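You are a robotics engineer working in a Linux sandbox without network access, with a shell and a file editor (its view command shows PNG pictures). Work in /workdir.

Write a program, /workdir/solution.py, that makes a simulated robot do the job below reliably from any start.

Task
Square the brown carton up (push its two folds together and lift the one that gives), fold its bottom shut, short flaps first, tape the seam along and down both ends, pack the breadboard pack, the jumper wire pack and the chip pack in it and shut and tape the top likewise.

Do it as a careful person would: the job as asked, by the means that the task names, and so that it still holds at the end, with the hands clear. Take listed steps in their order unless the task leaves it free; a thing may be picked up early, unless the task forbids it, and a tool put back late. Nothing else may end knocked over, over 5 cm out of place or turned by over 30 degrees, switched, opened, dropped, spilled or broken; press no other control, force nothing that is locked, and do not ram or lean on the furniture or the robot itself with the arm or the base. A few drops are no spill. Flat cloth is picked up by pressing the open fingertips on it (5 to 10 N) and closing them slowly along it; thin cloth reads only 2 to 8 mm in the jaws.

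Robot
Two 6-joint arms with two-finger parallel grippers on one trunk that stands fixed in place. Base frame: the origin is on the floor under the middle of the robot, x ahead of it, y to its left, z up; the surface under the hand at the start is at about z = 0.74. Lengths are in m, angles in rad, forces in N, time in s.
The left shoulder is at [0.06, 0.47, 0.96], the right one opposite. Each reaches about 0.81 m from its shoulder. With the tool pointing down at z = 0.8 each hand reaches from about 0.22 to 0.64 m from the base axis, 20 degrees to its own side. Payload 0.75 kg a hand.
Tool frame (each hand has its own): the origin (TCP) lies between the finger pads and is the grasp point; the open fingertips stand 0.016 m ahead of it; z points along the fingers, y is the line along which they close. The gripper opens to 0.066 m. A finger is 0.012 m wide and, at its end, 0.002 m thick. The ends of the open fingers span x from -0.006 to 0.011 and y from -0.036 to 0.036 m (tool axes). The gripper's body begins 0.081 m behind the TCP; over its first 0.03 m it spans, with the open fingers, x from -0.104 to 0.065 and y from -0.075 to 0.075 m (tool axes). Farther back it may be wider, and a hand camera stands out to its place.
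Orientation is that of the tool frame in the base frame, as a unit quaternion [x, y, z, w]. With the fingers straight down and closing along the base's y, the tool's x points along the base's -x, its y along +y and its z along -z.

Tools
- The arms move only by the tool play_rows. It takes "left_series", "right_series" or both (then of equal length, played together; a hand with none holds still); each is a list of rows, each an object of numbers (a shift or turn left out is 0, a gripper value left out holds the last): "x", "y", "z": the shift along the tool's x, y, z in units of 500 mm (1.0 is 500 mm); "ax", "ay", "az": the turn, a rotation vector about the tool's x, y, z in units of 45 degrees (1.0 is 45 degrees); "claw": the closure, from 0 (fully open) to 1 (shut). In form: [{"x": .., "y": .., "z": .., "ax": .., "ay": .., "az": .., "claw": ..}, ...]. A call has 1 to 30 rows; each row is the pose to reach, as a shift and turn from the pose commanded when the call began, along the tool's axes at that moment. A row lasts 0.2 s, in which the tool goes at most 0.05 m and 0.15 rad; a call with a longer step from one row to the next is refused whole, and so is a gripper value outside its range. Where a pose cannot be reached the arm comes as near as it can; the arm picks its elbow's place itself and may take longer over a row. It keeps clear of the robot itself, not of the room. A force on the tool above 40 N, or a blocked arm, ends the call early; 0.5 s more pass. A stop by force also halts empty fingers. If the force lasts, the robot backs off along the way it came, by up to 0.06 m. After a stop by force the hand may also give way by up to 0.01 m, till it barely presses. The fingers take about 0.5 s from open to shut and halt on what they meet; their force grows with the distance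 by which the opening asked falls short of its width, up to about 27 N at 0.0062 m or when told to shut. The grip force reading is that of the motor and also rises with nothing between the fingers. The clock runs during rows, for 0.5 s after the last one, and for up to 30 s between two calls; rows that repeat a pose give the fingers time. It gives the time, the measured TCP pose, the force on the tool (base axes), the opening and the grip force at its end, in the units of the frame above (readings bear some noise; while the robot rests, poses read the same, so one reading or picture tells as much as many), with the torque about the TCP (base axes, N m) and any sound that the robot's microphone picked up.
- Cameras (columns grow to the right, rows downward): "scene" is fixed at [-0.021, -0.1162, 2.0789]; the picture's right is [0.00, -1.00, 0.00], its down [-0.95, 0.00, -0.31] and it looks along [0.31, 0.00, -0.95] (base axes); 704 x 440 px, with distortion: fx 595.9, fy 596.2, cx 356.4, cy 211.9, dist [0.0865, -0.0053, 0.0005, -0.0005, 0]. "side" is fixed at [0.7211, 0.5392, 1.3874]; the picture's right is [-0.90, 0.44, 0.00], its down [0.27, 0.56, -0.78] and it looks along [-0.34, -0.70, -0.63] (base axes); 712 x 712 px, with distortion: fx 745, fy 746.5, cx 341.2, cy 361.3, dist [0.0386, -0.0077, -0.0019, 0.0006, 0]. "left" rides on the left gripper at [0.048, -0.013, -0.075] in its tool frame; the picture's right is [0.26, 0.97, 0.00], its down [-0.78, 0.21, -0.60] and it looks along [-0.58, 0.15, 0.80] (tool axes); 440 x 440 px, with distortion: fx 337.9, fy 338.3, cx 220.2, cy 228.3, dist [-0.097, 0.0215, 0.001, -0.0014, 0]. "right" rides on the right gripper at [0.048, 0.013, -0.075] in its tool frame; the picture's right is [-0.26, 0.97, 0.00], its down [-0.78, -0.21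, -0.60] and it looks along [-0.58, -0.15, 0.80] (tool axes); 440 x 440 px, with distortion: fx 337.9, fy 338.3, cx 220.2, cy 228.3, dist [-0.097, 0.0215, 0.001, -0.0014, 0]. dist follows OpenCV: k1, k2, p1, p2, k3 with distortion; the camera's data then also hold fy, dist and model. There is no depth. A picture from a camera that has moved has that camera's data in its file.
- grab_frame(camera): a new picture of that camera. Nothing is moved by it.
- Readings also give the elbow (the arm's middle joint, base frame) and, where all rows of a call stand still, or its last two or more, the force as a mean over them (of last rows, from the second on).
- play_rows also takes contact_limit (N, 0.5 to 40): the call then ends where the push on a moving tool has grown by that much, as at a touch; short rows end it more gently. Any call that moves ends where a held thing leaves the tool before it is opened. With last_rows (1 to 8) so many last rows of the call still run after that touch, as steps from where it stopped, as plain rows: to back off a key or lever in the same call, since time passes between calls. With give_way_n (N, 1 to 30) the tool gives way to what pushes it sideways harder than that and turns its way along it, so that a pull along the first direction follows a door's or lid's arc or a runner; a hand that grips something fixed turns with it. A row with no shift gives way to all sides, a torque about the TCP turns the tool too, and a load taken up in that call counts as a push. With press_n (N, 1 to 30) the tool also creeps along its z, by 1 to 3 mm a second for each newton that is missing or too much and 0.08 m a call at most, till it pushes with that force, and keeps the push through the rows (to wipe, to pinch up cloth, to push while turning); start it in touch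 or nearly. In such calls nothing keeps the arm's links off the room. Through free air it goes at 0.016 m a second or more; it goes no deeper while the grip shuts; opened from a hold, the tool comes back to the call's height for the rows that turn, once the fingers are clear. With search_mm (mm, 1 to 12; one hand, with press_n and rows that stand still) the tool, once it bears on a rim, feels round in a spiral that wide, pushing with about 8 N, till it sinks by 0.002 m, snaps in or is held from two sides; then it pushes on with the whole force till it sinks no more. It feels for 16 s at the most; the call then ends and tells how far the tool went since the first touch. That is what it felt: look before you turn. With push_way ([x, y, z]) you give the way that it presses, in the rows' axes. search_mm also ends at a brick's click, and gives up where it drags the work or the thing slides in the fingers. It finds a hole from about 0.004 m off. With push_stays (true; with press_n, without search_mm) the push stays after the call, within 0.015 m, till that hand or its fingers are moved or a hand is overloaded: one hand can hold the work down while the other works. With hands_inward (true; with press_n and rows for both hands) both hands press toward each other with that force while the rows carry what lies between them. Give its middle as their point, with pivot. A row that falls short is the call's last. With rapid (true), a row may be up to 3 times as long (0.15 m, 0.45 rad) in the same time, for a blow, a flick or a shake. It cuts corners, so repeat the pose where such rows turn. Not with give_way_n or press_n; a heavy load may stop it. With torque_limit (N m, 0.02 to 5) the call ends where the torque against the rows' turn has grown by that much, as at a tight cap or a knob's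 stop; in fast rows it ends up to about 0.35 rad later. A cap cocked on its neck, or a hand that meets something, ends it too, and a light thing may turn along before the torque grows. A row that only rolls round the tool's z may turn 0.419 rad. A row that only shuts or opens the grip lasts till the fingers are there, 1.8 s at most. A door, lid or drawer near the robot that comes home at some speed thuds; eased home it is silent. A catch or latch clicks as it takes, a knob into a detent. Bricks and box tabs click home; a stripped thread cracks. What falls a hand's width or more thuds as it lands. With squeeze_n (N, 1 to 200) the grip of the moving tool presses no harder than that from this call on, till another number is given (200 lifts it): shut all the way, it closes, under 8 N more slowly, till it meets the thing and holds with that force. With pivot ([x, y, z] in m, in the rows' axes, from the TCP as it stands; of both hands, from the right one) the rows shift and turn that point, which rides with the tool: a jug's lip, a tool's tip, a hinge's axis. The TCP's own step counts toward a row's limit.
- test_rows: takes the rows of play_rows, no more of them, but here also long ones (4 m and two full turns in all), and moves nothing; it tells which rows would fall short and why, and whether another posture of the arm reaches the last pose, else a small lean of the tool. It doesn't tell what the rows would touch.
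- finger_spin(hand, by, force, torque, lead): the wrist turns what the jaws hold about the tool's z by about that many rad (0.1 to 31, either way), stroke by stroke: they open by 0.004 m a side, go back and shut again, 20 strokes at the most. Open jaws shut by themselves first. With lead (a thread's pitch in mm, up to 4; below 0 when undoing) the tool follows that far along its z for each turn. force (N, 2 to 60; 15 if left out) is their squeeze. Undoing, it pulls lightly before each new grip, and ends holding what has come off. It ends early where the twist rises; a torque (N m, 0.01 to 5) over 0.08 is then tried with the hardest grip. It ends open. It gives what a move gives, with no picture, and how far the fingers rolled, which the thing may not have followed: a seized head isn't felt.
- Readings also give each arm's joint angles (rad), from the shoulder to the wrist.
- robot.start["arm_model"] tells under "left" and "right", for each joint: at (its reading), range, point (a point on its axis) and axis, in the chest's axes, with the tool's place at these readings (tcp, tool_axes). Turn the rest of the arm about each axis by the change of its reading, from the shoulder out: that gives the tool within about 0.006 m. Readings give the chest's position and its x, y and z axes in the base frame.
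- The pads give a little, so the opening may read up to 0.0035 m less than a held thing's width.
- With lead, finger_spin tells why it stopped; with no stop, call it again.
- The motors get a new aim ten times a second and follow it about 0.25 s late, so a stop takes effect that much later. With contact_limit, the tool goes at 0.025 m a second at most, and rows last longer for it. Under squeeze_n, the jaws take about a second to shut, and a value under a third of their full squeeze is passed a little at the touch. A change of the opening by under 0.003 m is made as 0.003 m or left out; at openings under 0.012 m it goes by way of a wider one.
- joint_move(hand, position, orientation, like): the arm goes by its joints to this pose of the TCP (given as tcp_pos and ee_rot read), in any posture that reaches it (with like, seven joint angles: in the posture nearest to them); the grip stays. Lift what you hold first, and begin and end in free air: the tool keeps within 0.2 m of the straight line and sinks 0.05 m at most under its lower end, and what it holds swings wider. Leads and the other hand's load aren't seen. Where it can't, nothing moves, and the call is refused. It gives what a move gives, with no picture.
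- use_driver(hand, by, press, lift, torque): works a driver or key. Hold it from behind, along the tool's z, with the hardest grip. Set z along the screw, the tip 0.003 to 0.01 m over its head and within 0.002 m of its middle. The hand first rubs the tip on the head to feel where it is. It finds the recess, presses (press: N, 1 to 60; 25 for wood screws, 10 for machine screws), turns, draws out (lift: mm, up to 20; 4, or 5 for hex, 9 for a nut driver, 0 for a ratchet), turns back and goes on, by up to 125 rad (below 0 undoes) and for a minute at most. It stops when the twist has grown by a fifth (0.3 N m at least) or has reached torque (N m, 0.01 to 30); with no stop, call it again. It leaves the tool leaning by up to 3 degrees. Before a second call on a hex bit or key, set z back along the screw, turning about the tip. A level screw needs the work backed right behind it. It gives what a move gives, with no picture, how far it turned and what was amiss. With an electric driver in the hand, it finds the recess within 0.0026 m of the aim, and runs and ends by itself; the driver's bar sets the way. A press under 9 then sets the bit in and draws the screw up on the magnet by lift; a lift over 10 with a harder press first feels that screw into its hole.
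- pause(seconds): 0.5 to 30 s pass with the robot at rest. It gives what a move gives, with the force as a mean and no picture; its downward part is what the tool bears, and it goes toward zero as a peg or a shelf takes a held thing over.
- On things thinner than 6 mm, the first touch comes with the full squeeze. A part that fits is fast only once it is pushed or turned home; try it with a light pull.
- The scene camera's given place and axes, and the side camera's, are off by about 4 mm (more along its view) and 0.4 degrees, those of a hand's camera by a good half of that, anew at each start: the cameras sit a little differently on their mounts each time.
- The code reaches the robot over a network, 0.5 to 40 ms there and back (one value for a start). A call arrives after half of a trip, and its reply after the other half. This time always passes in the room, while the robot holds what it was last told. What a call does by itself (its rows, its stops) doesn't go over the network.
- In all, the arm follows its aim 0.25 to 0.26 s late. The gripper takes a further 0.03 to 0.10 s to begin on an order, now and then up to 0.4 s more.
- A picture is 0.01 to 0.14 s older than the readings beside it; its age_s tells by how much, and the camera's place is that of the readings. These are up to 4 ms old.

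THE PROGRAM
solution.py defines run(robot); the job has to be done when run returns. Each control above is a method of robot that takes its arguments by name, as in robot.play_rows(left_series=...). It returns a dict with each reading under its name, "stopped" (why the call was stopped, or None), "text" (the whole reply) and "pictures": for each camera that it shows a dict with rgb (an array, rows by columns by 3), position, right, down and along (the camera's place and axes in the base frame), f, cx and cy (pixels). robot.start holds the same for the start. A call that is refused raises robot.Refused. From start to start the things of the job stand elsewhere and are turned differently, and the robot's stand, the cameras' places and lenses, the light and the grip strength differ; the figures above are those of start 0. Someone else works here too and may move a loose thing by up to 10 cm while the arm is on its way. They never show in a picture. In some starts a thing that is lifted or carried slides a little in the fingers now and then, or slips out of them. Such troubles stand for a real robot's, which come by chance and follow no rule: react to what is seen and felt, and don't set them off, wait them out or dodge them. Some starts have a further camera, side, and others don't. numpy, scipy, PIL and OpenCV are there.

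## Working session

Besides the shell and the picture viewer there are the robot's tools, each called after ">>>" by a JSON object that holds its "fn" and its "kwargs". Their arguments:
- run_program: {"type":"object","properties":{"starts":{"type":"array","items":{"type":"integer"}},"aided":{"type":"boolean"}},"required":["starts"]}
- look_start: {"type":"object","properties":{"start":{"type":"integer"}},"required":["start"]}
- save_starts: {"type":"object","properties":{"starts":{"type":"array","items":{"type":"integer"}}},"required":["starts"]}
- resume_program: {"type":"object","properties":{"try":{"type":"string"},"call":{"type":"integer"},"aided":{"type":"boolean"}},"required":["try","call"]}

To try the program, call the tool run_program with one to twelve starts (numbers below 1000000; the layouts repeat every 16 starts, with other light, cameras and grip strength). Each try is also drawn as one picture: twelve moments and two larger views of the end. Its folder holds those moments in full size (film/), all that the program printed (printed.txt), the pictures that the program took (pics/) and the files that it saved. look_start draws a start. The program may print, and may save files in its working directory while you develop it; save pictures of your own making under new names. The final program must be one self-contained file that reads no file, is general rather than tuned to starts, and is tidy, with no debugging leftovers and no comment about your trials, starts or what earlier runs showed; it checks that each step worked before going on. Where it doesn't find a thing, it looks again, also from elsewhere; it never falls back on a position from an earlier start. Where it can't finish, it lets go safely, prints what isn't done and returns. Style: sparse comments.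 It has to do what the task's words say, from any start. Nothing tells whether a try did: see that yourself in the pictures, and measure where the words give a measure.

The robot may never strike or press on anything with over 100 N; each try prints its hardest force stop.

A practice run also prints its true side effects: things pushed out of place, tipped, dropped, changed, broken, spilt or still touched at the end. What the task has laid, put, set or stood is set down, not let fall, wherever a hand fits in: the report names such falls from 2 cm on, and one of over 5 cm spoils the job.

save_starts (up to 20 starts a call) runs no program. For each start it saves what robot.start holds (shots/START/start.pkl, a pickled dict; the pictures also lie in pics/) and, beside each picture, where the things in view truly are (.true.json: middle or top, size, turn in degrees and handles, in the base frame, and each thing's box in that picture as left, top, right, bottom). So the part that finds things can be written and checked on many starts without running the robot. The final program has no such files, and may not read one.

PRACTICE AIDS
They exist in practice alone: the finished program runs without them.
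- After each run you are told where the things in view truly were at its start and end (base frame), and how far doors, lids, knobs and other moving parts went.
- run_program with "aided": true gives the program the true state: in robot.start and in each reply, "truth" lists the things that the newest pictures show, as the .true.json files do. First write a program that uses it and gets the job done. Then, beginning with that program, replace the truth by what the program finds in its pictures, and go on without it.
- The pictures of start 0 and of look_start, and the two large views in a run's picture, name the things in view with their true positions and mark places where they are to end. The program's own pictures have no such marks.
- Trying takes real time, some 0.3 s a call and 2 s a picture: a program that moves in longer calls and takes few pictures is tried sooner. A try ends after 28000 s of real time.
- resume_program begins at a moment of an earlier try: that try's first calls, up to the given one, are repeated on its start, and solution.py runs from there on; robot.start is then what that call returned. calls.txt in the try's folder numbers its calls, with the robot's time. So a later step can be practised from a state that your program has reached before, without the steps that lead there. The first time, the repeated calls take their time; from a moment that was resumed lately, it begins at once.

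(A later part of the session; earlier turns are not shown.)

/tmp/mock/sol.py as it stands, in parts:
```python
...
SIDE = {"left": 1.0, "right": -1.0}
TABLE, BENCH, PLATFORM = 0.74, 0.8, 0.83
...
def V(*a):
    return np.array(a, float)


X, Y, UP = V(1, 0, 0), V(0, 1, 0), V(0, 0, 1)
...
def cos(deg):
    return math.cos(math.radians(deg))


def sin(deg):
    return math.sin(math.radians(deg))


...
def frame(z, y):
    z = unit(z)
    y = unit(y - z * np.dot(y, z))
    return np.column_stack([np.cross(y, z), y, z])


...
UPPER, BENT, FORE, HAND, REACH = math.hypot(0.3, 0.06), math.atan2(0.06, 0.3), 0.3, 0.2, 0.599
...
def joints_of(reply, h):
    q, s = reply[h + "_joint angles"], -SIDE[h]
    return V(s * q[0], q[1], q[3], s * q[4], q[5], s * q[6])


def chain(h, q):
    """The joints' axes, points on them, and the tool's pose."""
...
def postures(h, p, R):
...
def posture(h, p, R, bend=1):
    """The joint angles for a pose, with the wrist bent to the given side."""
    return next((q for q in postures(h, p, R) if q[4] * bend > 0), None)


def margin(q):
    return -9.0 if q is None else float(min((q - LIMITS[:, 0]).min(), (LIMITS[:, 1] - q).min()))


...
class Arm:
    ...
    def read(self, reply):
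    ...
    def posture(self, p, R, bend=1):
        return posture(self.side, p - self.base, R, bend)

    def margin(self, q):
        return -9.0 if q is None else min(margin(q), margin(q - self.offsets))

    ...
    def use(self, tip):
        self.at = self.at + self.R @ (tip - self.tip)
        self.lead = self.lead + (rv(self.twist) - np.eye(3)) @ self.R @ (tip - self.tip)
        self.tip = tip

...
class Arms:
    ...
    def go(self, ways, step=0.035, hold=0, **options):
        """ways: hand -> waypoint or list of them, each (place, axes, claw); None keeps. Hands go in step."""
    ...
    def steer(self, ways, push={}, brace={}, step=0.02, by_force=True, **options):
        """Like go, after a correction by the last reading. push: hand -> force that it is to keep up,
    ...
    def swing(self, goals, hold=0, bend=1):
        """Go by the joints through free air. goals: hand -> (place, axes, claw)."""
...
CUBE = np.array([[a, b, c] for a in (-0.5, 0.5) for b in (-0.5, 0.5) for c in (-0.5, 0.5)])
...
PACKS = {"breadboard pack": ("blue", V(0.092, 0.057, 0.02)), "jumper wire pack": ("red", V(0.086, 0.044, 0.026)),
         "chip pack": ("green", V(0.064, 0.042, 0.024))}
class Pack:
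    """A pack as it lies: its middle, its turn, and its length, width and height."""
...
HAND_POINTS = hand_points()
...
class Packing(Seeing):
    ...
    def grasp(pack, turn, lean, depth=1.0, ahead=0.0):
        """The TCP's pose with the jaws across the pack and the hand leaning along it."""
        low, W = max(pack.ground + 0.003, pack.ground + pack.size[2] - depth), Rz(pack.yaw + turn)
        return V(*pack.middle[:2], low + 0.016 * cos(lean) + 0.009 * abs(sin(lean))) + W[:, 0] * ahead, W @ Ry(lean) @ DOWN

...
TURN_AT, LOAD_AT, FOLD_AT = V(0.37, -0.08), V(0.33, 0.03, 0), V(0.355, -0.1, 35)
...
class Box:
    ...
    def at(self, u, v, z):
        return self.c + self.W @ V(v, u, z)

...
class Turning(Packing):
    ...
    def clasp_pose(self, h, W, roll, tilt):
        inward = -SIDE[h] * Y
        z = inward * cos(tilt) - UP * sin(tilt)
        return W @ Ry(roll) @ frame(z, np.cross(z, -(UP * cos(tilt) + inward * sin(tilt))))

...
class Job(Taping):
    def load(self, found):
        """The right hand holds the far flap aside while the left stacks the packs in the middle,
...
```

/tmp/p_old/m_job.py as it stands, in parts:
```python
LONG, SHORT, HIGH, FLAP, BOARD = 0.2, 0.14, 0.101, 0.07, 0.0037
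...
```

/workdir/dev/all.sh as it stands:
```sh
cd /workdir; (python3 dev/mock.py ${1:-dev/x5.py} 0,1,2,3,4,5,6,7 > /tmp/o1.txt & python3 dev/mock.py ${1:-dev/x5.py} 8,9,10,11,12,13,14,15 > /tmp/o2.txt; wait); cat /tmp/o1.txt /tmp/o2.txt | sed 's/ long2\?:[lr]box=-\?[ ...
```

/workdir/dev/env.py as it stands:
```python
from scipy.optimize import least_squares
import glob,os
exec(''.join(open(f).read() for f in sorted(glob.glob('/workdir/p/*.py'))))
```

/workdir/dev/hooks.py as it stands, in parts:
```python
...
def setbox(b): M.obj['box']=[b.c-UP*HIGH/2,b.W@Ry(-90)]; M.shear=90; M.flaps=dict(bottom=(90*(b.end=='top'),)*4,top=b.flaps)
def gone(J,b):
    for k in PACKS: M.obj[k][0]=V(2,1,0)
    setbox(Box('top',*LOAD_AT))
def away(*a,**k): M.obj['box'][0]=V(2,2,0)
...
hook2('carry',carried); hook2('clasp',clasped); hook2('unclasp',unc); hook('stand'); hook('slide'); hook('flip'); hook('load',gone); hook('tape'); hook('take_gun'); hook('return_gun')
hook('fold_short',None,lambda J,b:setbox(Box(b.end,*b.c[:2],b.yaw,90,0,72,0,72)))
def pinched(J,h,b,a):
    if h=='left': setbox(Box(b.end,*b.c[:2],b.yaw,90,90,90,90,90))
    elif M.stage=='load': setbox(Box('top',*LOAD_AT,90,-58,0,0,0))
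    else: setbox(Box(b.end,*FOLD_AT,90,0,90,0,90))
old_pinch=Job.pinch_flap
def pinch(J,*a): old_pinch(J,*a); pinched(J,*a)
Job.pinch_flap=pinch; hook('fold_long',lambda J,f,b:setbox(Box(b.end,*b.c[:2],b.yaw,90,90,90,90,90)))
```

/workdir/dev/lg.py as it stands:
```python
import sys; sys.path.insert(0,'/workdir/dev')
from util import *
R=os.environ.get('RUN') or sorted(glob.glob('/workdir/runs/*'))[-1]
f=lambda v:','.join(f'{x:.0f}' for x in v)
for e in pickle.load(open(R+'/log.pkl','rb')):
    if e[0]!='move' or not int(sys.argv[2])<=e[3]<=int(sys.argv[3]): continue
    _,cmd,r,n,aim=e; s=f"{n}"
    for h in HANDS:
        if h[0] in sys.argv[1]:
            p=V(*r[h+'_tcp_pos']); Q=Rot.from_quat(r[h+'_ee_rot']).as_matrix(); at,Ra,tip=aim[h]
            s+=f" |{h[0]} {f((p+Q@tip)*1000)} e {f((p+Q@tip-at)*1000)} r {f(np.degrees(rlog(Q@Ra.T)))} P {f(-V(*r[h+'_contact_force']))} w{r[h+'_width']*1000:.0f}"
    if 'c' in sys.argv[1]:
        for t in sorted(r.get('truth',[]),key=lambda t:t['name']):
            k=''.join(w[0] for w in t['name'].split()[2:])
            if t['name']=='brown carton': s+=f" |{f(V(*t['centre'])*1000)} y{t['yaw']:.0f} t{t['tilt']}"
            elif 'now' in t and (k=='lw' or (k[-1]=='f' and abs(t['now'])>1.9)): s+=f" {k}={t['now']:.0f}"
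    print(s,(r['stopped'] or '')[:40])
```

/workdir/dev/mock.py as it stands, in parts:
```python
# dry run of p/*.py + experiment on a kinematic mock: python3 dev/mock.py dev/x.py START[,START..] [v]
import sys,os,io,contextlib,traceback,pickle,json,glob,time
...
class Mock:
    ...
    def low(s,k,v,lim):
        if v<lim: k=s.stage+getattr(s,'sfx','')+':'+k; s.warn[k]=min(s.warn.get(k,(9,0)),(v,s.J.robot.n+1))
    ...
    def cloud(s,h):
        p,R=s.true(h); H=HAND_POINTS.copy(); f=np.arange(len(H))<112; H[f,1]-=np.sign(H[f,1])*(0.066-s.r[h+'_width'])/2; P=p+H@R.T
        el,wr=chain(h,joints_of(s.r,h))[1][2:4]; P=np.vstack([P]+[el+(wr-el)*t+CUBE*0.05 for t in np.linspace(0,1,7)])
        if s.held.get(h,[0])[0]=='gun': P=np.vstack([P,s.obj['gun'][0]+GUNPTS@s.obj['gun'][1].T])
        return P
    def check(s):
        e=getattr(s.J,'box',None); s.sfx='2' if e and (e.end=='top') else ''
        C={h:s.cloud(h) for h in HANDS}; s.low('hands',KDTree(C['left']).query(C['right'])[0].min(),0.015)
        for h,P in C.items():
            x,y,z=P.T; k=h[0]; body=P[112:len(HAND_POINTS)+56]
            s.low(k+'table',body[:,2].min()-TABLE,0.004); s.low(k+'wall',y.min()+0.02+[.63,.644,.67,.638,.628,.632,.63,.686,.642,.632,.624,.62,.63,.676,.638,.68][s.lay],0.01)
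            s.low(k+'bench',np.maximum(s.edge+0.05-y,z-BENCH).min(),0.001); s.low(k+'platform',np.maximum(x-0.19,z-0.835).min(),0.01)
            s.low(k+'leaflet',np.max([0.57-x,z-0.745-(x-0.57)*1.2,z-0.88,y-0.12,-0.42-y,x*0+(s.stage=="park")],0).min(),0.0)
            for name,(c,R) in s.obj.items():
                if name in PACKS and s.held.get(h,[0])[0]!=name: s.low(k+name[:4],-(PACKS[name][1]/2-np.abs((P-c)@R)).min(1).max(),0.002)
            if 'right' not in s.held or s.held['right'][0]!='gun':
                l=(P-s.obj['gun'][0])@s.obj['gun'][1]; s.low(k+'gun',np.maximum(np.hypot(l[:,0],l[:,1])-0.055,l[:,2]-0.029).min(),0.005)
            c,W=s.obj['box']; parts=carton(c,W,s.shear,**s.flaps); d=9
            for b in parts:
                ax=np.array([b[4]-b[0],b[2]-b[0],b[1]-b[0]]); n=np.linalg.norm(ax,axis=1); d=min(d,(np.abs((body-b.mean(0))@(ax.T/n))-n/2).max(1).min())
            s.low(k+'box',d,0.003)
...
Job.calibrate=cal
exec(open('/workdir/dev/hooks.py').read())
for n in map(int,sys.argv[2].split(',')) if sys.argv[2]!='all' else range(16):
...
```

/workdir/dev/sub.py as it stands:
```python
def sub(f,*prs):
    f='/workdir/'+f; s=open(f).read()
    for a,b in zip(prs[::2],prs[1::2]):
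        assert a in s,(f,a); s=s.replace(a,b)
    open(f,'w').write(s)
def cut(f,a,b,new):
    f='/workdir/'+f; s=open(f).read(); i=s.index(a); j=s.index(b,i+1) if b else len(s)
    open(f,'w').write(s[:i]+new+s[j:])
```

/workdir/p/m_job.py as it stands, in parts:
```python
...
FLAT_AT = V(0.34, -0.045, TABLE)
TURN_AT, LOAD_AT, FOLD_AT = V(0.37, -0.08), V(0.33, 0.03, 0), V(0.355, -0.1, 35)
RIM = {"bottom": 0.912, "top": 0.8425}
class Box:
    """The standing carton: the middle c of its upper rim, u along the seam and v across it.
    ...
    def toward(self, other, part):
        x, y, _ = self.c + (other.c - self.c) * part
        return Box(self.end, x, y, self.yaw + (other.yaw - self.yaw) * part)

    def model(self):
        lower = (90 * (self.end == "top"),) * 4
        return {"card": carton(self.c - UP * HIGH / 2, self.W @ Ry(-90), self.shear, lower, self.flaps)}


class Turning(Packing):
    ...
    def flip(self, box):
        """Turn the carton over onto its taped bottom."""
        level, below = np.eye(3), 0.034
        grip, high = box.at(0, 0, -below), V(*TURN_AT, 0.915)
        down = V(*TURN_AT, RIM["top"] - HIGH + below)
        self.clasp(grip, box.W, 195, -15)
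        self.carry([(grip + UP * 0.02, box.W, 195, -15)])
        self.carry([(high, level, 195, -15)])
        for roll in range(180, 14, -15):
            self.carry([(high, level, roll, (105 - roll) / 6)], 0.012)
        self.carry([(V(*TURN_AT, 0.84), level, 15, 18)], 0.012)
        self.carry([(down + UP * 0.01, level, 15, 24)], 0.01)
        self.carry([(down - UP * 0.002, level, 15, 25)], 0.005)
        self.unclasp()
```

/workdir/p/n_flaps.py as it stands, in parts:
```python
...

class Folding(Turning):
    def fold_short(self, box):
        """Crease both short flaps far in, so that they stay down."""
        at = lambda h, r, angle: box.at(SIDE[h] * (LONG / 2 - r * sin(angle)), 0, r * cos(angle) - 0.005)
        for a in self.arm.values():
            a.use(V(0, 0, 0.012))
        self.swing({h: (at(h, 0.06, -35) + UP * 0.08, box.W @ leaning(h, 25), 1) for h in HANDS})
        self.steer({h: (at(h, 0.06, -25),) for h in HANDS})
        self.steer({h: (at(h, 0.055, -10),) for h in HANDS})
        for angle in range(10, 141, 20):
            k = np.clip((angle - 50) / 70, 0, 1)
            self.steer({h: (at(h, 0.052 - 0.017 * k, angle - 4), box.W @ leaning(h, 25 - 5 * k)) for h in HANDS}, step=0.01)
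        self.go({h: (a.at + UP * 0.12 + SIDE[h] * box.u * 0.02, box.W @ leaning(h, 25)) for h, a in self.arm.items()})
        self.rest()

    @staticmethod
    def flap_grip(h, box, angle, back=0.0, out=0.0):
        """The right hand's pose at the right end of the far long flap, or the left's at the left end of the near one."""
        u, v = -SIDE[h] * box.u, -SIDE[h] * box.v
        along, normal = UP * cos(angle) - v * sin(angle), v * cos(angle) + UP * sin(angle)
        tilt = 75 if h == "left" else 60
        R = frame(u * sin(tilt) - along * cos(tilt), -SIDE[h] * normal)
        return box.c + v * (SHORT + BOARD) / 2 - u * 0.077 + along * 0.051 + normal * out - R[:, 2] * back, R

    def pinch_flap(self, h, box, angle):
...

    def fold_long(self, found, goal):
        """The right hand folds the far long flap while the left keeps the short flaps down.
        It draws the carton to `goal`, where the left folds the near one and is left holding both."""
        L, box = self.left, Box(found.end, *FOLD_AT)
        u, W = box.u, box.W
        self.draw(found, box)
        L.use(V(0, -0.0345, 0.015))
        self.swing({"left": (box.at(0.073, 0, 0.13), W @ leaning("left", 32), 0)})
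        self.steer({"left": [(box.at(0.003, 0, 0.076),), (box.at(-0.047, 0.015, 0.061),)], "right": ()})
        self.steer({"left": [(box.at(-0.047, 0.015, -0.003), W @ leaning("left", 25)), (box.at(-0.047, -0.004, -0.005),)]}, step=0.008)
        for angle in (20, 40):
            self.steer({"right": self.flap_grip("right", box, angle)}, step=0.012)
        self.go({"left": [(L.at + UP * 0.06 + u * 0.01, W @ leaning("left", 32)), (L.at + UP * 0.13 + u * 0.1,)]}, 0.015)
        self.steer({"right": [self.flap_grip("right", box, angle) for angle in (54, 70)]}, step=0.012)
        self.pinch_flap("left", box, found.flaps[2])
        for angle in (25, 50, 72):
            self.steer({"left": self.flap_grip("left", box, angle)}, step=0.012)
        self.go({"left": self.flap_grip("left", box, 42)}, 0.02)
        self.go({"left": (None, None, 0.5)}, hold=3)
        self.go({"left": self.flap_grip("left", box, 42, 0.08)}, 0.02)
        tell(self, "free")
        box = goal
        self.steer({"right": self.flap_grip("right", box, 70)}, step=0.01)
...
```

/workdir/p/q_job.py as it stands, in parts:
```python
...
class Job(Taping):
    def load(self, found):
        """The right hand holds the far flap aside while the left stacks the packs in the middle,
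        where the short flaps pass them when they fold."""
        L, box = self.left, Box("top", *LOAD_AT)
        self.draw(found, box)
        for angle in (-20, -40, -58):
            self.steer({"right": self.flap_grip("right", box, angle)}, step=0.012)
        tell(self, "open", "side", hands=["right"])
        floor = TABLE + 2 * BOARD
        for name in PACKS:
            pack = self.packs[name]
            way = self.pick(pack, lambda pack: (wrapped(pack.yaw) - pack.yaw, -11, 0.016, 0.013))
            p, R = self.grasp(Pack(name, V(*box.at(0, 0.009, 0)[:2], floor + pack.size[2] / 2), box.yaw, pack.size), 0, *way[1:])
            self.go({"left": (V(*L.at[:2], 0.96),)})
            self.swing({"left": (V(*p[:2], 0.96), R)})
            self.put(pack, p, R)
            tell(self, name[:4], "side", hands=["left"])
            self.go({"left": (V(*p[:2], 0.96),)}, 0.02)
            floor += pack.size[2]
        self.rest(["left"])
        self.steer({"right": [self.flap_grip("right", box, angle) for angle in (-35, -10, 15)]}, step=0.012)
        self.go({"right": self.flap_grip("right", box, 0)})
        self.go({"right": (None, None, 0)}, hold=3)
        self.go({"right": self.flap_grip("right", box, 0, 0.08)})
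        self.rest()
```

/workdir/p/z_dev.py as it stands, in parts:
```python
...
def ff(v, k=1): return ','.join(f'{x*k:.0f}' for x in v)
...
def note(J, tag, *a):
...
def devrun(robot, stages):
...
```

```bash
cd /workdir && python3 dev/lg.py lrc 335 352 | cut -c1-230; cat > /tmp/q.py <<'E'
exec(open('/workdir/dev/env.py').read())
import pickle
L=pickle.load(open('/workdir/runs/058_start7/log.pkl','rb'))
for e in L:
    if e[0]=='move' and 339<=e[3]<=341:
        r=e[2]; q=joints_of(r,'left'); print(e[3],np.round(q,2),np.round(chain('left',q)[1][3],3),[k for k in r if not k.startswith(('left_','right_'))])
E
python3 /tmp/q.py
```

```text
335 |l 373,30,904 e 3,6,-11 r 3,1,4 P -3,-6,4 w50 |r 377,-186,918 e 7,-2,3 r 1,1,-1 P -2,6,3 w50 |445,-79,905 y-93 t72 bbf=90 fbf=90 lbf=90 lw=88 rbf=90 
336 |l 372,30,905 e 2,6,-10 r 3,2,4 P -4,-5,2 w50 |r 377,-186,918 e 7,-2,3 r 1,1,-0 P -1,7,2 w50 |445,-79,923 y-93 t87 bbf=90 fbf=90 lbf=90 lw=88 rbf=90 
337 |l 372,30,832 e 2,6,-8 r 3,1,3 P -0,-10,-1 w50 |r 379,-187,846 e 9,-3,6 r 1,-1,-1 P 3,9,-1 w50 |446,-81,853 y-93 t88 bbf=90 fbf=90 lbf=90 lw=88 rbf=90 
338 |l 365,30,779 e -5,6,-7 r 3,1,2 P 3,-8,-2 w50 |r 382,-189,790 e 12,-5,5 r 2,1,-1 P 1,6,-1 w50 |432,-83,792 y-93 t90 bbf=90 fbf=90 lbf=90 lw=88 rbf=90 
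339 |l 366,31,763 e -4,7,-10 r 3,1,2 P 1,-7,-2 w50 |r 380,-188,776 e 10,-4,3 r 1,0,-1 P 2,7,-2 w50 |432,-82,792 y-93 t90 bbf=90 fbf=90 lbf=90 lw=88 rbf=90 
340 |l 363,42,760 e -5,6,-14 r 4,1,2 P -3,2,2 w50 |r 383,-199,775 e 10,0,2 r 1,-0,-0 P 2,-0,-0 w50 |432,-81,792 y-93 t90 bbf=90 fbf=90 lbf=90 lw=88 rbf=90 
341 |l 370,67,889 e 2,1,-5 r 0,-1,5 P -0,0,2 w50 |r 377,-230,895 e 5,-1,2 r 1,1,-0 P -1,0,2 w50 |432,-81,792 y-93 t90 bbf=90 fbf=90 lbf=90 lw=88 rbf=90 
342 |l 237,262,1059 e -3,-8,-1 r -4,-3,2 P -2,1,-1 w66 |r 242,-449,1061 e 2,1,1 r 1,0,0 P -2,-0,-1 w66 |432,-81,792 y-93 t90 lbf=90 lw=88 
344 |l 236,263,1059 e -4,-7,-1 r -3,-2,2 P -0,2,-0 w66 |r 429,-225,932 e 7,-1,4 r 1,0,0 P 2,0,0 w66 |432,-81,792 y-93 t90 bbf=90 fbf=90 lbf=90 lw=88 rbf=90 
345 |l 236,263,1059 e -4,-7,-1 r -3,-2,2 P -0,2,-1 w66 |r 433,-164,896 e 7,-1,3 r 1,1,-0 P 2,1,0 w66 |433,-37,792 y-86 t90 bbf=90 fbf=90 lbf=90 lw=88 rbf=90 rtf=2 
346 |l 236,263,1059 e -4,-7,-1 r -3,-2,2 P -2,2,1 w66 |r 434,-164,896 e 7,-0,3 r 1,1,-0 P 0,0,0 w0 |433,-37,792 y-86 t90 bbf=90 fbf=90 lbf=90 lw=88 rbf=90 
347 |l 236,264,1059 e -4,-6,-1 r -3,-2,2 P -1,1,-1 w66 |r 407,-47,896 e 5,-0,0 r 1,1,-0 P 2,1,-1 w0 |410,89,792 y-67 t90 bbf=90 fbf=90 lbf=90 lw=88 rbf=90 
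348 |l 236,264,1059 e -4,-6,-1 r -3,-2,2 P -2,1,-0 w66 |r 407,-47,894 e 5,-0,0 r 1,1,-0 P 3,1,-1 w0 |410,89,792 y-67 t90 bbf=90 fbf=90 lbf=90 lw=88 rbf=90 
349 |l 236,264,1059 e -4,-6,-1 r -3,-2,2 P -0,1,0 w66 |r 426,-50,892 e 7,-3,1 r 1,1,0 P 3,1,-1 w0 |410,89,792 y-67 t90 bbf=90 fbf=90 lbf=90 lw=88 rbf=90 
350 |l 236,264,1059 e -4,-6,-1 r -3,-2,2 P -0,1,-0 w66 |r 441,-49,883 e 6,-2,1 r 1,1,-0 P 2,2,-0 w0 |410,89,792 y-67 t90 bbf=90 fbf=90 lbf=90 lw=88 rbf=90 
351 |l 236,264,1059 e -4,-6,-1 r -3,-3,2 P -1,0,0 w66 |r 452,-50,871 e 6,-3,2 r 1,1,0 P 3,1,-2 w0 |410,89,792 y-67 t90 bbf=90 fbf=90 lbf=90 lw=88 rbf=90 
339 [-0.66  0.82  1.81 -1.82  0.88  2.26] [0.383 0.219 0.862] ['stopped', 'text', 'time_s', "left joints allow a turn about the tool's z of", "right joints allow a turn about the tool's z of", 'chest position', 'chest axes', 'truth']
340 [-0.64  0.81  1.84 -1.82  0.89  2.28] [0.381 0.23  0.858] ['stopped', 'text', 'time_s', "left joints allow a turn about the tool's z of", "right joints allow a turn about the tool's z of", 'the left wrist leant on something, up to 4 N', 'chest position', 'chest axes', 'truth']
341 [-0.68  0.37  1.81 -0.97  0.74  1.3 ] [0.381 0.212 1.046] ['stopped', 'text', 'time_s', "left joints allow a turn about the tool's z of", "right joints allow a turn about the tool's z of", 'the left wrist leant on something, up to 9 N', 'chest position', 'chest axes', 'truth']
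```

View /workdir/runs/058_start7/film.png

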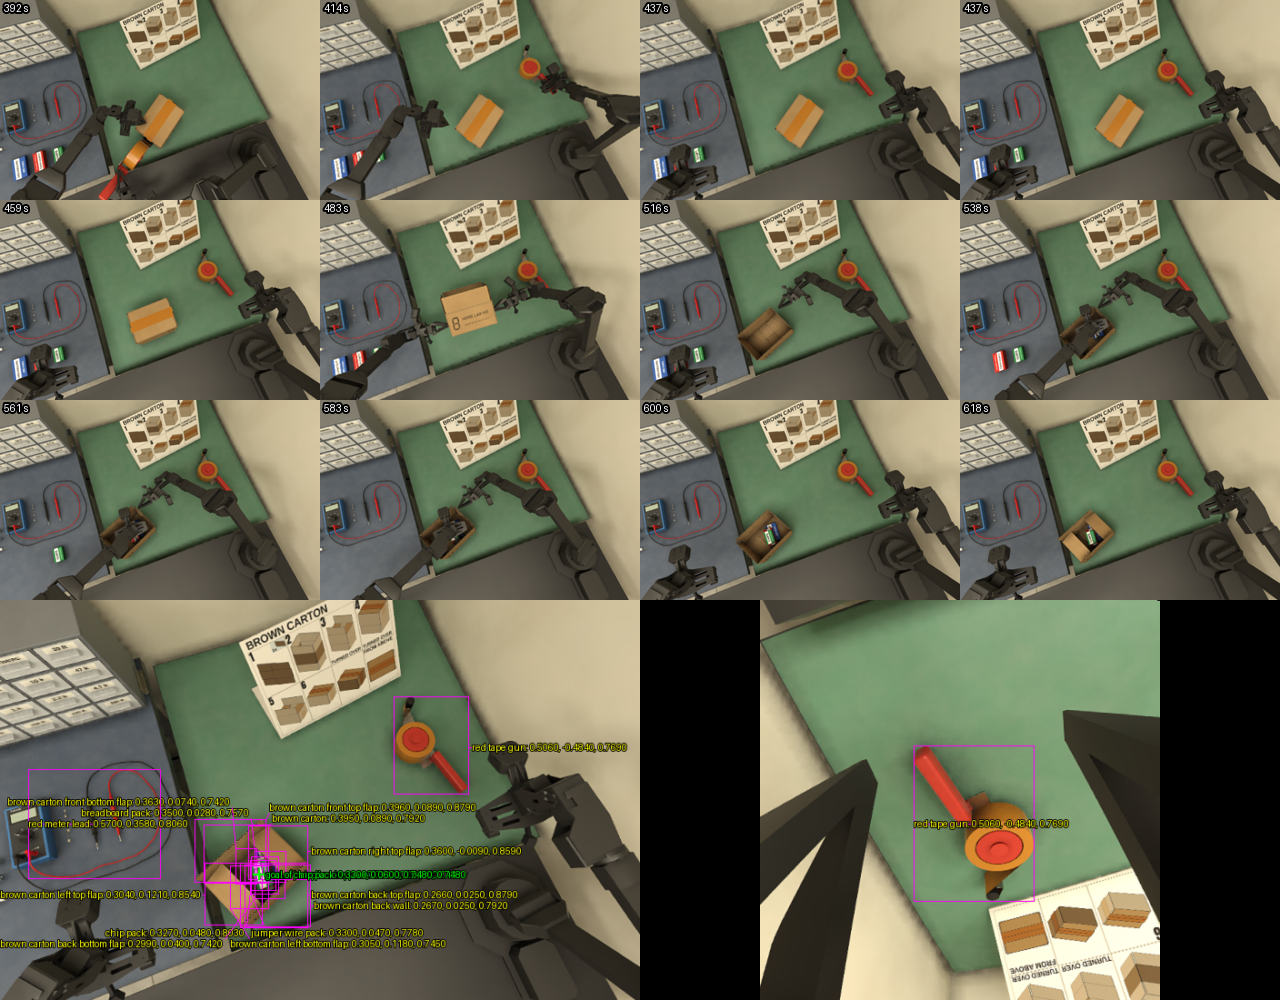

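```bash
cd /workdir && cat > dev/x6.py <<'E'
def s_x(J):
    L=J.left
    for x,y in ((0.37,0.11),(0.37,0.07),(0.49,-0.03)):
        L.use(V(0,0,0.014)); R=J.clasp_pose('left',np.eye(3),15,25)
        J.swing({'left':(V(x,y,0.93),R,0.25)})
        J.steer({'left':(V(x,y,0.82),)})
        for z in np.arange(0.815,0.755,-0.004):
            J.steer({'left':(V(x,y,z),)})
            if 'leant' in J.reply['text'] or L.push[2]<-5: break
        print(ff(L.pos,1e3),ff(L.tcp-L.axes[:,2]*HAND,1e3),ff(L.push))
        J.go({'left':(V(x,y,0.95),)})
def run(robot): devrun(robot,[('x',s_x)])
E
./mk dev/x6.py 58 load x
```

```text
resume 058_start7 342
```

>>> {"fn": "resume_program", "kwargs": {"try": "058_start7", "call": 342, "aided": true}}

```text
start 7: the program ran to its end; ended at 539 s after 38 calls; force stops 0; side effects: none; picture: runs/059_start7/film.png
truly, at the start (base frame, m): brown carton middle [0.362, -0.149, 0.742], turned -113.0 degrees; breadboard pack middle [0.525, -0.008, 0.75], turned -11.0 degrees; brown carton inside top [0.321, -0.132, 0.813], turned -113.0 degrees; jumper wire pack middle [0.411, 0.019, 0.753], turned -162.0 degrees; chip pack middle [0.388, 0.096, 0.752], turned 8.0 degrees; brown carton back top flap middle [0.386, -0.312, 0.751], turned to 0.0 degrees (shut 90.0, open 0.0); brown carton back wall middle [0.306, -0.278, 0.751], turned to 178.0 degrees (shut 90.0, open 0.0); brown carton front top flap middle [0.441, -0.184, 0.742], turned to 0.0 degrees (shut 90.0, open 0.0); brown carton left top flap middle [0.45, -0.154, 0.748], turned to 0.0 degrees (shut 90.0, open 0.0); brown carton back bottom flap middle [0.227, -0.244, 0.751], turned to 0.0 degrees (shut 90.0, open 0.0); brown carton left wall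 middle [0.374, -0.122, 0.748], turned to 2.0 degrees (shut 90.0, open 0.0); brown carton front bottom flap middle [0.283, -0.115, 0.742], turned to 0.0 degrees (shut 90.0, open 0.0); brown carton left bottom flap middle [0.298, -0.089, 0.748], turned to 0.0 degrees (shut 90.0, open 0.0); red tape gun middle [0.499, -0.485, 0.769], turned 15.0 degrees
truly, at the end (base frame, m): brown carton middle [0.432, -0.081, 0.792], turned -93.0 degrees; breadboard pack middle [0.372, 0.562, 0.81], turned 1.0 degrees; brown carton inside top [0.36, -0.078, 0.748], turned -93.0 degrees; jumper wire pack middle [0.369, 0.476, 0.813], turned -180.0 degrees; chip pack middle [0.369, 0.391, 0.812], turned 0.0 degrees; brown carton front top flap middle [0.432, -0.081, 0.879], turned to 0.4 degrees (shut 90.0, open 0.0); brown carton left top flap middle [0.365, 0.021, 0.875], turned to -0.0 degrees (shut 90.0, open 0.0); brown carton left wall middle [0.365, 0.021, 0.792], turned to 87.6 degrees (shut 90.0, open 0.0); brown carton back top flap middle [0.289, -0.08, 0.879], turned to 0.3 degrees (shut 90.0, open 0.0); brown carton right top flap middle [0.355, -0.182, 0.875], turned to 0.0 degrees (shut 90.0, open 0.0); brown carton front bottom flap middle [0.397, -0.079, 0.742], turned to 90.1 degrees (shut 90.0, open 0.0); brown carton left bottom flap middle [0.365, -0.014, 0.746], turned to 89.8 degrees (shut 90.0, open 0.0); brown carton back wall middle [0.288, -0.08, 0.792], turned to 92.4 degrees (shut 90.0, open 0.0); brown carton right wall middle [0.355, -0.182, 0.792], turned to 87.6 degrees (shut 90.0, open 0.0); brown carton back bottom flap middle [0.324, -0.082, 0.742], turned to 90.0 degrees (shut 90.0, open 0.0); brown carton right bottom flap middle [0.356, -0.147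, 0.746], turned to 89.8 degrees (shut 90.0, open 0.0)
truly, parts that move: brown carton back top flap turns from 90 (shut) to 0 (open) degrees: 0 at the start, 0 to 2.2 on the way, 0.3 at the end; brown carton back wall turns from 90 (shut) to 0 (open) degrees: 178 at the start, 92.4 to 178 on the way, 92.4 at the end; brown carton front top flap turns from 90 (shut) to 0 (open) degrees: 0 at the start, -0.9 to 0.8 on the way, 0.4 at the end; brown carton left top flap turns from 90 (shut) to 0 (open) degrees: 0 at the start, 0 to 0 on the way, -0 at the end; brown carton back bottom flap turns from 90 (shut) to 0 (open) degrees: 0 at the start, 0 to 90.3 on the way, 90 at the end; brown carton left wall turns from 90 (shut) to 0 (open) degrees: 2 at the start, 2 to 87.6 on the way, 87.6 at the end; brown carton front bottom flap turns from 90 (shut) to 0 (open) degrees: 0 at the start, 0 to 90.3 on the way, 90.1 at the end; brown carton left bottom flap turns from 90 (shut) to 0 (open) degrees: 0 at the start, 0 to 90 on the way, 89.8 at the end
373,110,815 395,305,901 3,-3,-9
NOTE@361 the left wrist leant on something, up to 5 N
369,71,773 392,265,860 3,-2,-2
NOTE@362 the left wrist leant on something, up to 5 N
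490,-29,758 513,165,846 3,-3,-2
```

```bash
cd /workdir
cat > /tmp/e.py <<'E'
exec(open('dev/sub.py').read())
sub('p/m_job.py','level, 15, 18)]','level, 15, 20)]','level, 15, 24)]','level, 15, 30)]','level, 15, 25)]','level, 15, 32)]')
cut('p/n_flaps.py','    @staticmethod\n    def flap_grip','    def fold_long','''    def flap_grip(self, h, box, angle, back=0.0, out=0.0):
        """The right hand's pose at the right end of the far long flap, or the left's at the left end of the near one."""
        u, v = -SIDE[h] * box.u, -SIDE[h] * box.v
        along, normal = UP * cos(angle) - v * sin(angle), v * cos(angle) + UP * sin(angle)
        tilt, aside, height = self.arm[h].pinch
        R = frame(u * sin(tilt) - along * cos(tilt), -SIDE[h] * normal)
        return box.c + v * (SHORT + BOARD) / 2 - u * aside + along * height + normal * out - R[:, 2] * back, R

    def pinch_flap(self, h, box, angle, pinch):
        self.arm[h].use(np.zeros(3))
        self.arm[h].pinch = pinch
        self.swing({h: (*self.flap_grip(h, box, angle, 0.07), 0)}, bend=-SIDE[h])
        self.steer({h: self.flap_grip(h, box, angle)})
        self.steer({h: (None, None, 1)}, hold=4)
        note(self, "pinch", h, self.arm[h].width * 1000)

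    def draw(self, found, box, pinch):
        """The right hand takes the far long flap and draws the carton to `box`."""
        self.pinch_flap("right", found, found.flaps[0], pinch)
        way = [found.toward(box, part) for part in (0.25, 0.5, 0.75, 1)]
        self.go({"right": [(p + UP * 0.002, R) for p, R in (self.flap_grip("right", step, 0) for step in way)]}, 0.01)
        self.steer({"right": self.flap_grip("right", box, 0)})

''')
sub('p/n_flaps.py','self.draw(found, box)','self.draw(found, box, FAR_PINCH)','box, found.flaps[2])','box, found.flaps[2], NEAR_PINCH)',
'class Folding','''# How a hand takes a long flap: its tilt, how far from the flap's middle, and how far from its crease
FAR_PINCH, NEAR_PINCH, HIGH_PINCH = (60, 0.077, 0.051), (75, 0.077, 0.051), (45, 0.055, 0.063)


class Folding''')
sub('p/q_job.py','self.draw(found, box)','self.draw(found, box, HIGH_PINCH)')
sub('dev/hooks.py','def pinched(J,h,b,a):','def pinched(J,h,b,a,*r):')
sub('dev/mock.py',"            s.low(k+'table',body","""            wr=chain(h,joints_of(s.r,h)+s.J.arm[h].offsets)[1][3]; s.low(k+'Wbench',np.linalg.norm(np.maximum([s.edge+0.02-wr[1],wr[2]-BENCH],0))-0.06,0.008); s.low(k+'Wplat',np.linalg.norm(np.maximum([wr[0]-0.19,wr[2]-0.83],0))-0.06,0.008); s.low(k+'Wtable',wr[2]-0.8,0.008)
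            s.low(k+'table',body""")
E
python3 /tmp/e.py; sed -i "s/^UNTIL=.*/UNTIL='fin'/" dev/x5.py; sh dev/all.sh; cat > /tmp/q.py <<'E'
exec(open('/workdir/dev/env.py').read())
J=Job.__new__(Job); J.arm={'right':type('A',(),{'pinch':HIGH_PINCH})}
b=Box('top',0,0,0); parts=b.model()['card']
for back in (0,0.01,0.03):
  for w in (0.066,0.003):
    p,R=J.flap_grip('right',b,0,back); H=HAND_POINTS.copy(); f=np.arange(len(H))<112; H[f,1]-=np.sign(H[f,1])*(0.066-w)/2; P=p+H@R.T
    P=np.vstack([P[:56][i::8][:-1]*t+P[:56][i::8][1:]*(1-t) for i in range(8) for t in np.linspace(0,1,6)]+[P[56:112][i::8][:-1]*t+P[56:112][i::8][1:]*(1-t) for i in range(8) for t in np.linspace(0,1,6)]+[P])
    o=[]
    for bb in parts[[5]]:
        ax=np.array([bb[4]-bb[0],bb[2]-bb[0],bb[1]-bb[0]]); n=np.linalg.norm(ax,axis=1); o.append((np.abs((P-bb.mean(0))@(ax.T/n))-n/2).max(1).min()); 
    print(back,w,np.round(o,4),bb.mean(0))
E
python3 /tmp/q.py
```

```text
0 t=408  EXC Trouble('the right arm cannot reach [ 0.455 -0.025  0.876]') [('s_load', 1473), ('load', 1343), ('steer', 318), ('go', 309), ('play', 260), ('order', 211)] call 297 stand:lWbench=-17@125
1 t=414  EXC Trouble('the right arm cannot reach [ 0.453 -0.025  0.879]') [('s_load', 1473), ('load', 1343), ('steer', 318), ('go', 309), ('play', 260), ('order', 211)] call 297 park:ljump=-51@38 stand:lWbench=-17@126
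2 t=400  EXC Trouble('the right arm cannot reach [ 0.455 -0.025  0.876]') [('s_load', 1473), ('load', 1343), ('steer', 318), ('go', 309), ('play', 260), ('order', 211)] call 287 stand:lWbench=-17@116
3 t=399  EXC Trouble('the right arm cannot reach [ 0.455 -0.025  0.876]') [('s_load', 1473), ('load', 1343), ('steer', 318), ('go', 309), ('play', 260), ('order', 211)] call 287 stand:lWbench=-17@114
4 t=635  park:ljump=-47@50 stand:lWbench=-17@115 load:rbox=-0@333 long2:lWplat=-13@369 long2:lplatform=5@370 tape2:rplatform=7@418
5 t=395  EXC Trouble('the right arm cannot reach [ 0.453 -0.025  0.879]') [('s_load', 1473), ('load', 1343), ('steer', 318), ('go', 309), ('play', 260), ('order', 211)] call 287 stand:lWbench=-17@116 return_gun:hands=9@220
6 t=656  park:lplatform=-6@41 stand:lWbench=-17@126 load:rbox=-0@343 long2:lWplat=-13@379 long2:lplatform=5@380 tape2:rplatform=7@428
7 t=643  park:ljump=-47@50 stand:lWbench=-17@114 load:rbox=-0@334 long2:lWplat=-13@369 long2:lplatform=5@370 tape2:rplatform=7@418
8 t=400  EXC Trouble('the right arm cannot reach [ 0.453 -0.025  0.879]') [('s_load', 1473), ('load', 1343), ('steer', 318), ('go', 309), ('play', 260), ('order', 211)] call 297 stand:lWbench=-17@126
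9 t=395  EXC Trouble('the right arm cannot reach [ 0.455 -0.025  0.876]') [('s_load', 1473), ('load', 1343), ('steer', 318), ('go', 309), ('play', 260), ('order', 211)] call 287 stand:lWbench=-17@115
10 t=642  park:lplatform=7@18 stand:lWbench=-17@114 load:rbox=-0@333 long2:lWplat=-13@369 long2:lplatform=5@370 tape2:rplatform=7@418
11 t=632  park:lplatform=6@30 square:rgun=-0@64 stand:lWbench=-17@116 flip:rgun=3@253 load:rbox=-0@333 long2:lplatform=5@370 tape2:rplatform=7@418
12 t=403  EXC Trouble('the right arm cannot reach [ 0.453 -0.025  0.879]') [('s_load', 1473), ('load', 1343), ('steer', 318), ('go', 309), ('play', 260), ('order', 211)] call 297 stand:lWbench=-17@126
13 t=417  EXC Trouble('the right arm cannot reach [ 0.453 -0.025  0.879]') [('s_load', 1473), ('load', 1343), ('steer', 318), ('go', 309), ('play', 260), ('order', 211)] call 297 park:ljump=-47@38 stand:lWbench=-17@124 return_gun:hands=9@230
14 t=391  EXC Trouble('the right arm cannot reach [ 0.455 -0.025  0.876]') [('s_load', 1473), ('load', 1343), ('steer', 318), ('go', 309), ('play', 260), ('order', 211)] call 287 stand:lWbench=-17@114
15 t=425  EXC Trouble('the right arm cannot reach [ 0.453 -0.025  0.879]') [('s_load', 1473), ('load', 1343), ('steer', 318), ('go', 309), ('play', 260), ('order', 211)] call 299 park:lplatform=8@19 stand:lWbench=-17@128
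0 0.066 [0.0058] [ 0.     -0.1019  0.8748]
0 0.003 [0.0058] [ 0.     -0.1019  0.8748]
0.01 0.066 [0.0077] [ 0.     -0.1019  0.8748]
0.01 0.003 [0.0077] [ 0.     -0.1019  0.8748]
0.03 0.066 [0.0119] [ 0.     -0.1019  0.8748]
0.03 0.003 [0.0119] [ 0.     -0.1019  0.8748]
```

```bash
cd /workdir && grep -l leant runs/*/printed.txt; cat > /tmp/q.py <<'E'
exec(open('/workdir/dev/env.py').read())
import pickle
for run in ('053_start7','055_start7','058_start7','059_start7'):
  L=pickle.load(open(f'/workdir/runs/{run}/log.pkl','rb')); best=[]
  M=pickle.load(open(f'/workdir/runs/053_start7/marks.pkl','rb'))
  import io
  class U(pickle.Unpickler):
    def persistent_load(s,n): return globals()[n]
  a=U(io.BytesIO(M['long'][1])).load()['left']
  for e in L:
    if e[0]=='move':
        r=e[2]; q=joints_of(r,'left')+a.offsets; ax,pts,p,R=chain('left',q); w=pts[3]+a.base
        if w[2]<0.875 and w[1]>0.2: best.append((round(w[2],3),e[3],np.round(w,3),np.round(q[3:],2),'down in tool',np.round(-R[2],2),'axis5 z',round(ax[4][2],2),'leant' in r['text']))
  for b in sorted(best,key=lambda b:b[0])[:4]: print(run[:3],*b[1:])
J=Job.__new__(Job); J.arm={'right':type('A',(),{'pinch':HIGH_PINCH})}
for ang in (0,-20,-40,-50,-58):
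    print(ang,[np.round(q,2) for q in postures('right',*J.flap_grip('right',Box('top',*LOAD_AT),ang))][:1])
E
python3 /tmp/q.py
```

```text
runs/058_start7/printed.txt
runs/059_start7/printed.txt
053 163 [0.318 0.247 0.84 ] [-2.29  1.4   1.38] down in tool [ 0.  1. -0.] axis5 z -0.19 False
053 162 [0.319 0.265 0.841] [-2.26  1.42  1.4 ] down in tool [ 0.  1. -0.] axis5 z -0.18 False
053 164 [0.319 0.239 0.841] [-2.31  1.38  1.36] down in tool [-0.  1. -0.] axis5 z -0.21 False
053 165 [0.315 0.238 0.841] [-2.31  1.38  1.36] down in tool [-0.01  1.    0.  ] axis5 z -0.2 False
055 321 [0.393 0.229 0.863] [-1.81  0.95  2.31] down in tool [0.87 0.26 0.41] axis5 z -0.47 False
055 320 [0.393 0.218 0.865] [-1.82  0.95  2.3 ] down in tool [0.88 0.26 0.41] axis5 z -0.48 False
055 319 [0.392 0.219 0.875] [-1.82  0.96  2.29] down in tool [0.88 0.26 0.39] axis5 z -0.5 False
058 340 [0.392 0.228 0.858] [-1.81  0.96  2.32] down in tool [0.87 0.26 0.41] axis5 z -0.46 True
058 339 [0.394 0.217 0.862] [-1.82  0.94  2.3 ] down in tool [0.88 0.25 0.41] axis5 z -0.48 False
058 338 [0.392 0.219 0.872] [-1.82  0.96  2.29] down in tool [0.88 0.26 0.39] axis5 z -0.49 False
059 360 [0.392 0.265 0.86 ] [-1.79  1.    2.38] down in tool [0.87 0.26 0.41] axis5 z -0.41 False
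059 361 [0.392 0.265 0.86 ] [-1.79  1.    2.38] down in tool [0.88 0.26 0.41] axis5 z -0.41 True
059 359 [0.394 0.264 0.866] [-1.79  1.    2.38] down in tool [0.88 0.25 0.4 ] axis5 z -0.43 False
059 358 [0.394 0.264 0.87 ] [-1.78  1.    2.35] down in tool [0.88 0.26 0.4 ] axis5 z -0.44 False
0 [array([0.73, 0.5 , 1.59, 0.94, 0.71, 1.66])]
-20 [array([0.64, 0.69, 1.29, 0.94, 1.08, 1.92])]
-40 [array([0.57, 0.93, 0.95, 1.02, 1.41, 2.18])]
-50 [array([0.55, 1.08, 0.74, 1.09, 1.55, 2.34])]
-58 [array([0.53, 1.23, 0.52, 1.16, 1.66, 2.5 ])]
```

```bash
cd /workdir && cat > /tmp/q.py <<'E'
exec(open('/workdir/dev/env.py').read())
J=Job.__new__(Job); J.arm={'right':type('A',(),{'pinch':HIGH_PINCH})}
out=[]
for x in (0.31,0.32,0.33):
  for y in (-0.02,0,0.015,0.03):
    for yaw in (-20,-10,0,10,20):
        b=Box('top',x,y,yaw); qr=posture('right',*J.flap_grip('right',b,-58))
        pk=Pack('a',V(*b.at(0,0.009,0)[:2],0.7474+0.01),b.yaw,PACKS['breadboard pack'][1]); p,R=J.grasp(pk,0,-11,0.016,0.013)
        ql=posture('left',p,R); qh=posture('left',V(*p[:2],0.96),R)
        corner=min(b.at(s*0.104,-0.074,0)[0] for s in (1,-1))
        if qr is not None and ql is not None and qh is not None: out.append((min(margin(qr),margin(ql),qr[2]-0.4,ql[2]-0.4,qh[2]-0.4),x,y,yaw,np.round(qr[1:3],2),np.round(ql[1:3],2),np.round(qh[1:3],2),round(corner,3)))
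for o in sorted(out,key=lambda o:-o[0])[:14]: print(round(o[0],2),*o[1:])
E
python3 /tmp/q.py
```

```text
0.47 0.31 0.03 -20 [0.73 1.54] [0.75 1.43] [0.5 1.2] 0.205
0.45 0.32 0.03 -20 [0.75 1.5 ] [0.77 1.41] [0.52 1.17] 0.215
0.44 0.33 0.03 -20 [0.77 1.45] [0.78 1.38] [0.54 1.13] 0.225
0.43 0.31 0.015 -20 [0.71 1.58] [0.79 1.36] [0.55 1.11] 0.205
0.42 0.32 0.015 -20 [0.73 1.53] [0.8  1.33] [0.57 1.08] 0.215
0.4 0.33 0.015 -20 [0.76 1.49] [0.82 1.3 ] [0.59 1.04] 0.225
0.39 0.31 0 -20 [0.69 1.62] [0.83 1.27] [0.61 1.01] 0.205
0.38 0.31 0 -10 [0.84 1.31] [0.84 1.26] [0.62 1.  ] 0.219
0.37 0.32 0 -20 [0.71 1.57] [0.85 1.24] [0.63 0.98] 0.215
0.36 0.31 0.015 -10 [0.86 1.27] [0.8  1.34] [0.56 1.1 ] 0.219
0.36 0.33 0 -20 [0.74 1.52] [0.86 1.21] [0.65 0.94] 0.225
0.35 0.32 0 -10 [0.87 1.26] [0.85 1.23] [0.64 0.96] 0.229
0.34 0.31 0.03 -10 [0.88 1.22] [0.76 1.42] [0.51 1.19] 0.219
0.33 0.32 0.015 -10 [0.89 1.21] [0.81 1.31] [0.58 1.06] 0.229
```

```bash
cd /workdir && cat > /tmp/e.py <<'E'
exec(open('dev/sub.py').read())
sub('p/m_job.py','V(0.33, 0.03, 0)','V(0.335, 0.01, -8)')
cut('dev/mock.py',"            wr=chain(h,joints_of(s.r,h)+s.J","            s.low(k+'table',body",'')
sub('dev/mock.py',"    if s.held.get(h,[0])[0]=='gun': P","    P=np.vstack([P,p+(V(0.012,0,-0.19)+CUBE*(0.1,0.07,0.06))@R.T])\n        if s.held.get(h,[0])[0]=='gun': P")
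E
python3 /tmp/e.py; sh dev/all.sh
```

```text
0 t=653  load:rbox=-0@343 long2:lplatform=-11@379 tape2:rplatform=7@428
1 t=661  park:ljump=-51@38 load:rbox=-0@343 long2:lplatform=-11@379 tape2:rplatform=7@428
2 t=649  load:rbox=-0@333 long2:lplatform=-11@369 tape2:rplatform=7@418
3 t=649  load:rbox=-0@333 long2:lplatform=-11@369 tape2:rplatform=7@418
4 t=636  park:ljump=-47@50 flip:rgun=4@278 load:rbox=-0@334 load:rsing=14@333 long2:lplatform=-11@369 tape2:rplatform=7@418
5 t=644  return_gun:hands=9@220 load:rbox=-0@333 long2:lplatform=-11@369 tape2:rplatform=7@418
6 t=658  park:lplatform=-6@41 load:rbox=-0@343 load:rsing=17@343 long2:lplatform=-11@379 tape2:rplatform=7@428
7 t=645  park:ljump=-47@50 load:rbox=-0@334 load:rsing=14@333 long2:lplatform=-11@369 tape2:rplatform=7@418
8 t=644  load:rbox=-0@343 long2:lplatform=-11@379 tape2:rplatform=7@428
9 t=642  load:rbox=-0@333 long2:lplatform=-11@369 tape2:rplatform=7@418
10 t=644  park:lplatform=7@18 load:rbox=-0@333 load:rsing=17@333 long2:lplatform=-11@369 tape2:rplatform=7@418
11 t=634  park:lplatform=6@30 square:rgun=-0@64 flip:rgun=3@253 load:rbox=-0@333 load:rsing=17@333 long2:lplatform=-11@369 tape2:rplatform=7@418
12 t=645  load:rbox=-0@343 long2:lplatform=-11@379 tape2:rplatform=7@428
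13 t=669  park:ljump=-47@38 return_gun:hands=9@230 load:rbox=-0@343 long2:lplatform=-11@379 tape2:rplatform=7@428
14 t=634  load:rbox=-0@333 long2:lplatform=-11@369 tape2:rplatform=7@418
15 t=678  park:lplatform=8@19 load:rbox=-0@345 long2:lplatform=-11@381 tape2:rplatform=7@430
```

```bash
cd /workdir && cat > /tmp/e.py <<'E'
exec(open('dev/sub.py').read())
sub('p/n_flaps.py','''        self.pinch_flap("left", box''','''        box = Box(box.end, *NEAR_AT)
        self.steer({"right": self.flap_grip("right", box, 70)}, step=0.01)
        self.steer({"right": ()})
        self.pinch_flap("left", box''')
sub('p/m_job.py','TURN_AT, LOAD_AT, FOLD_AT = V(0.37, -0.08), V(0.335, 0.01, -8), V(0.355, -0.1, 35)','TURN_AT, LOAD_AT = V(0.37, -0.08), V(0.335, 0.01, -8)\nFOLD_AT, NEAR_AT = V(0.355, -0.1, 35), V(0.38, -0.11, 30)')
sub('dev/hooks.py',"def pinch(J,*a): old_pinch","def pinch(J,*a):\n    if a[0]=='left': setbox(Box(a[1].end,*NEAR_AT,90,90,90,0,90))\n    old_pinch")
E
python3 /tmp/e.py; sh dev/all.sh
```

```text
0 t=656  load:rbox=-0@345 tape2:rplatform=7@432
1 t=664  park:ljump=-51@38 load:rbox=-0@345 tape2:rplatform=7@432
2 t=653  load:rbox=-0@335 tape2:rplatform=7@422
3 t=652  load:rbox=-0@335 tape2:rplatform=7@422
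4 t=639  park:ljump=-47@50 flip:rgun=4@280 load:rbox=-0@335 load:rsing=14@335 tape2:rplatform=7@422
5 t=647  return_gun:hands=9@222 load:rbox=-0@335 tape2:rplatform=7@422
6 t=660  park:lplatform=-6@41 load:rbox=-0@345 load:rsing=17@345 tape2:rplatform=7@432
7 t=647  park:ljump=-47@50 load:rbox=-0@336 load:rsing=14@335 tape2:rplatform=7@422
8 t=647  load:rbox=-0@345 tape2:rplatform=7@432
9 t=645  load:rbox=-0@335 tape2:rplatform=7@422
10 t=647  park:lplatform=7@18 load:rbox=-0@335 load:rsing=17@335 tape2:rplatform=7@422
11 t=638  park:lplatform=6@30 square:rgun=-0@64 flip:rgun=3@255 load:rbox=-0@336 load:rsing=17@335 tape2:rplatform=7@422
12 t=648  load:rbox=-0@345 tape2:rplatform=7@432
13 t=671  park:ljump=-47@38 return_gun:hands=9@232 load:rbox=-0@345 tape2:rplatform=7@432
14 t=637  load:rbox=-0@335 tape2:rplatform=7@422
15 t=680  park:lplatform=8@19 load:rbox=-0@348 tape2:rplatform=7@434
```

```bash
cd /workdir && cat > /tmp/e.py <<'E'
exec(open('dev/sub.py').read())
sub('p/q_job.py','''for angle in (-35, -10, 15)]}, step=0.012)
        self.go({"right": self.flap_grip("right", box, 0)})
''','''for angle in (-35, -15)]}, step=0.012)
''','''self.flap_grip("right", box, 0, 0.08)''','''self.flap_grip("right", box, -15, 0.08)''')
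sub('dev/hooks.py',"    setbox(Box('top',*LOAD_AT))","    setbox(Box('top',*LOAD_AT,90,-25,0,0,0))","b.yaw,90,0,72,0,72)","b.yaw,90,-25*(b.end=='top'),72,0,72)")
E
python3 /tmp/e.py; python3 dev/mock.py dev/x5.py 0,7; ./mk dev/x5.py 58 flip
```

```text
0 t=655 calls 405 pics 46 park:lchip=-1@41 long:lbox=1@168 long:rbox=-1@169 tape:hands=10@221 long2:lbox=1@373 long2:rbox=-1@374 tape2:hands=11@426 tape2:rplatform=7@431
7 t=646 calls 396 pics 45 park:ljump=-47@50 long:lbox=1@158 long:rbox=-2@171 tape:hands=10@211 long2:lbox=1@360 long2:rbox=-1@364 tape2:hands=11@416 tape2:rplatform=7@421
resume 058_start7 313
```

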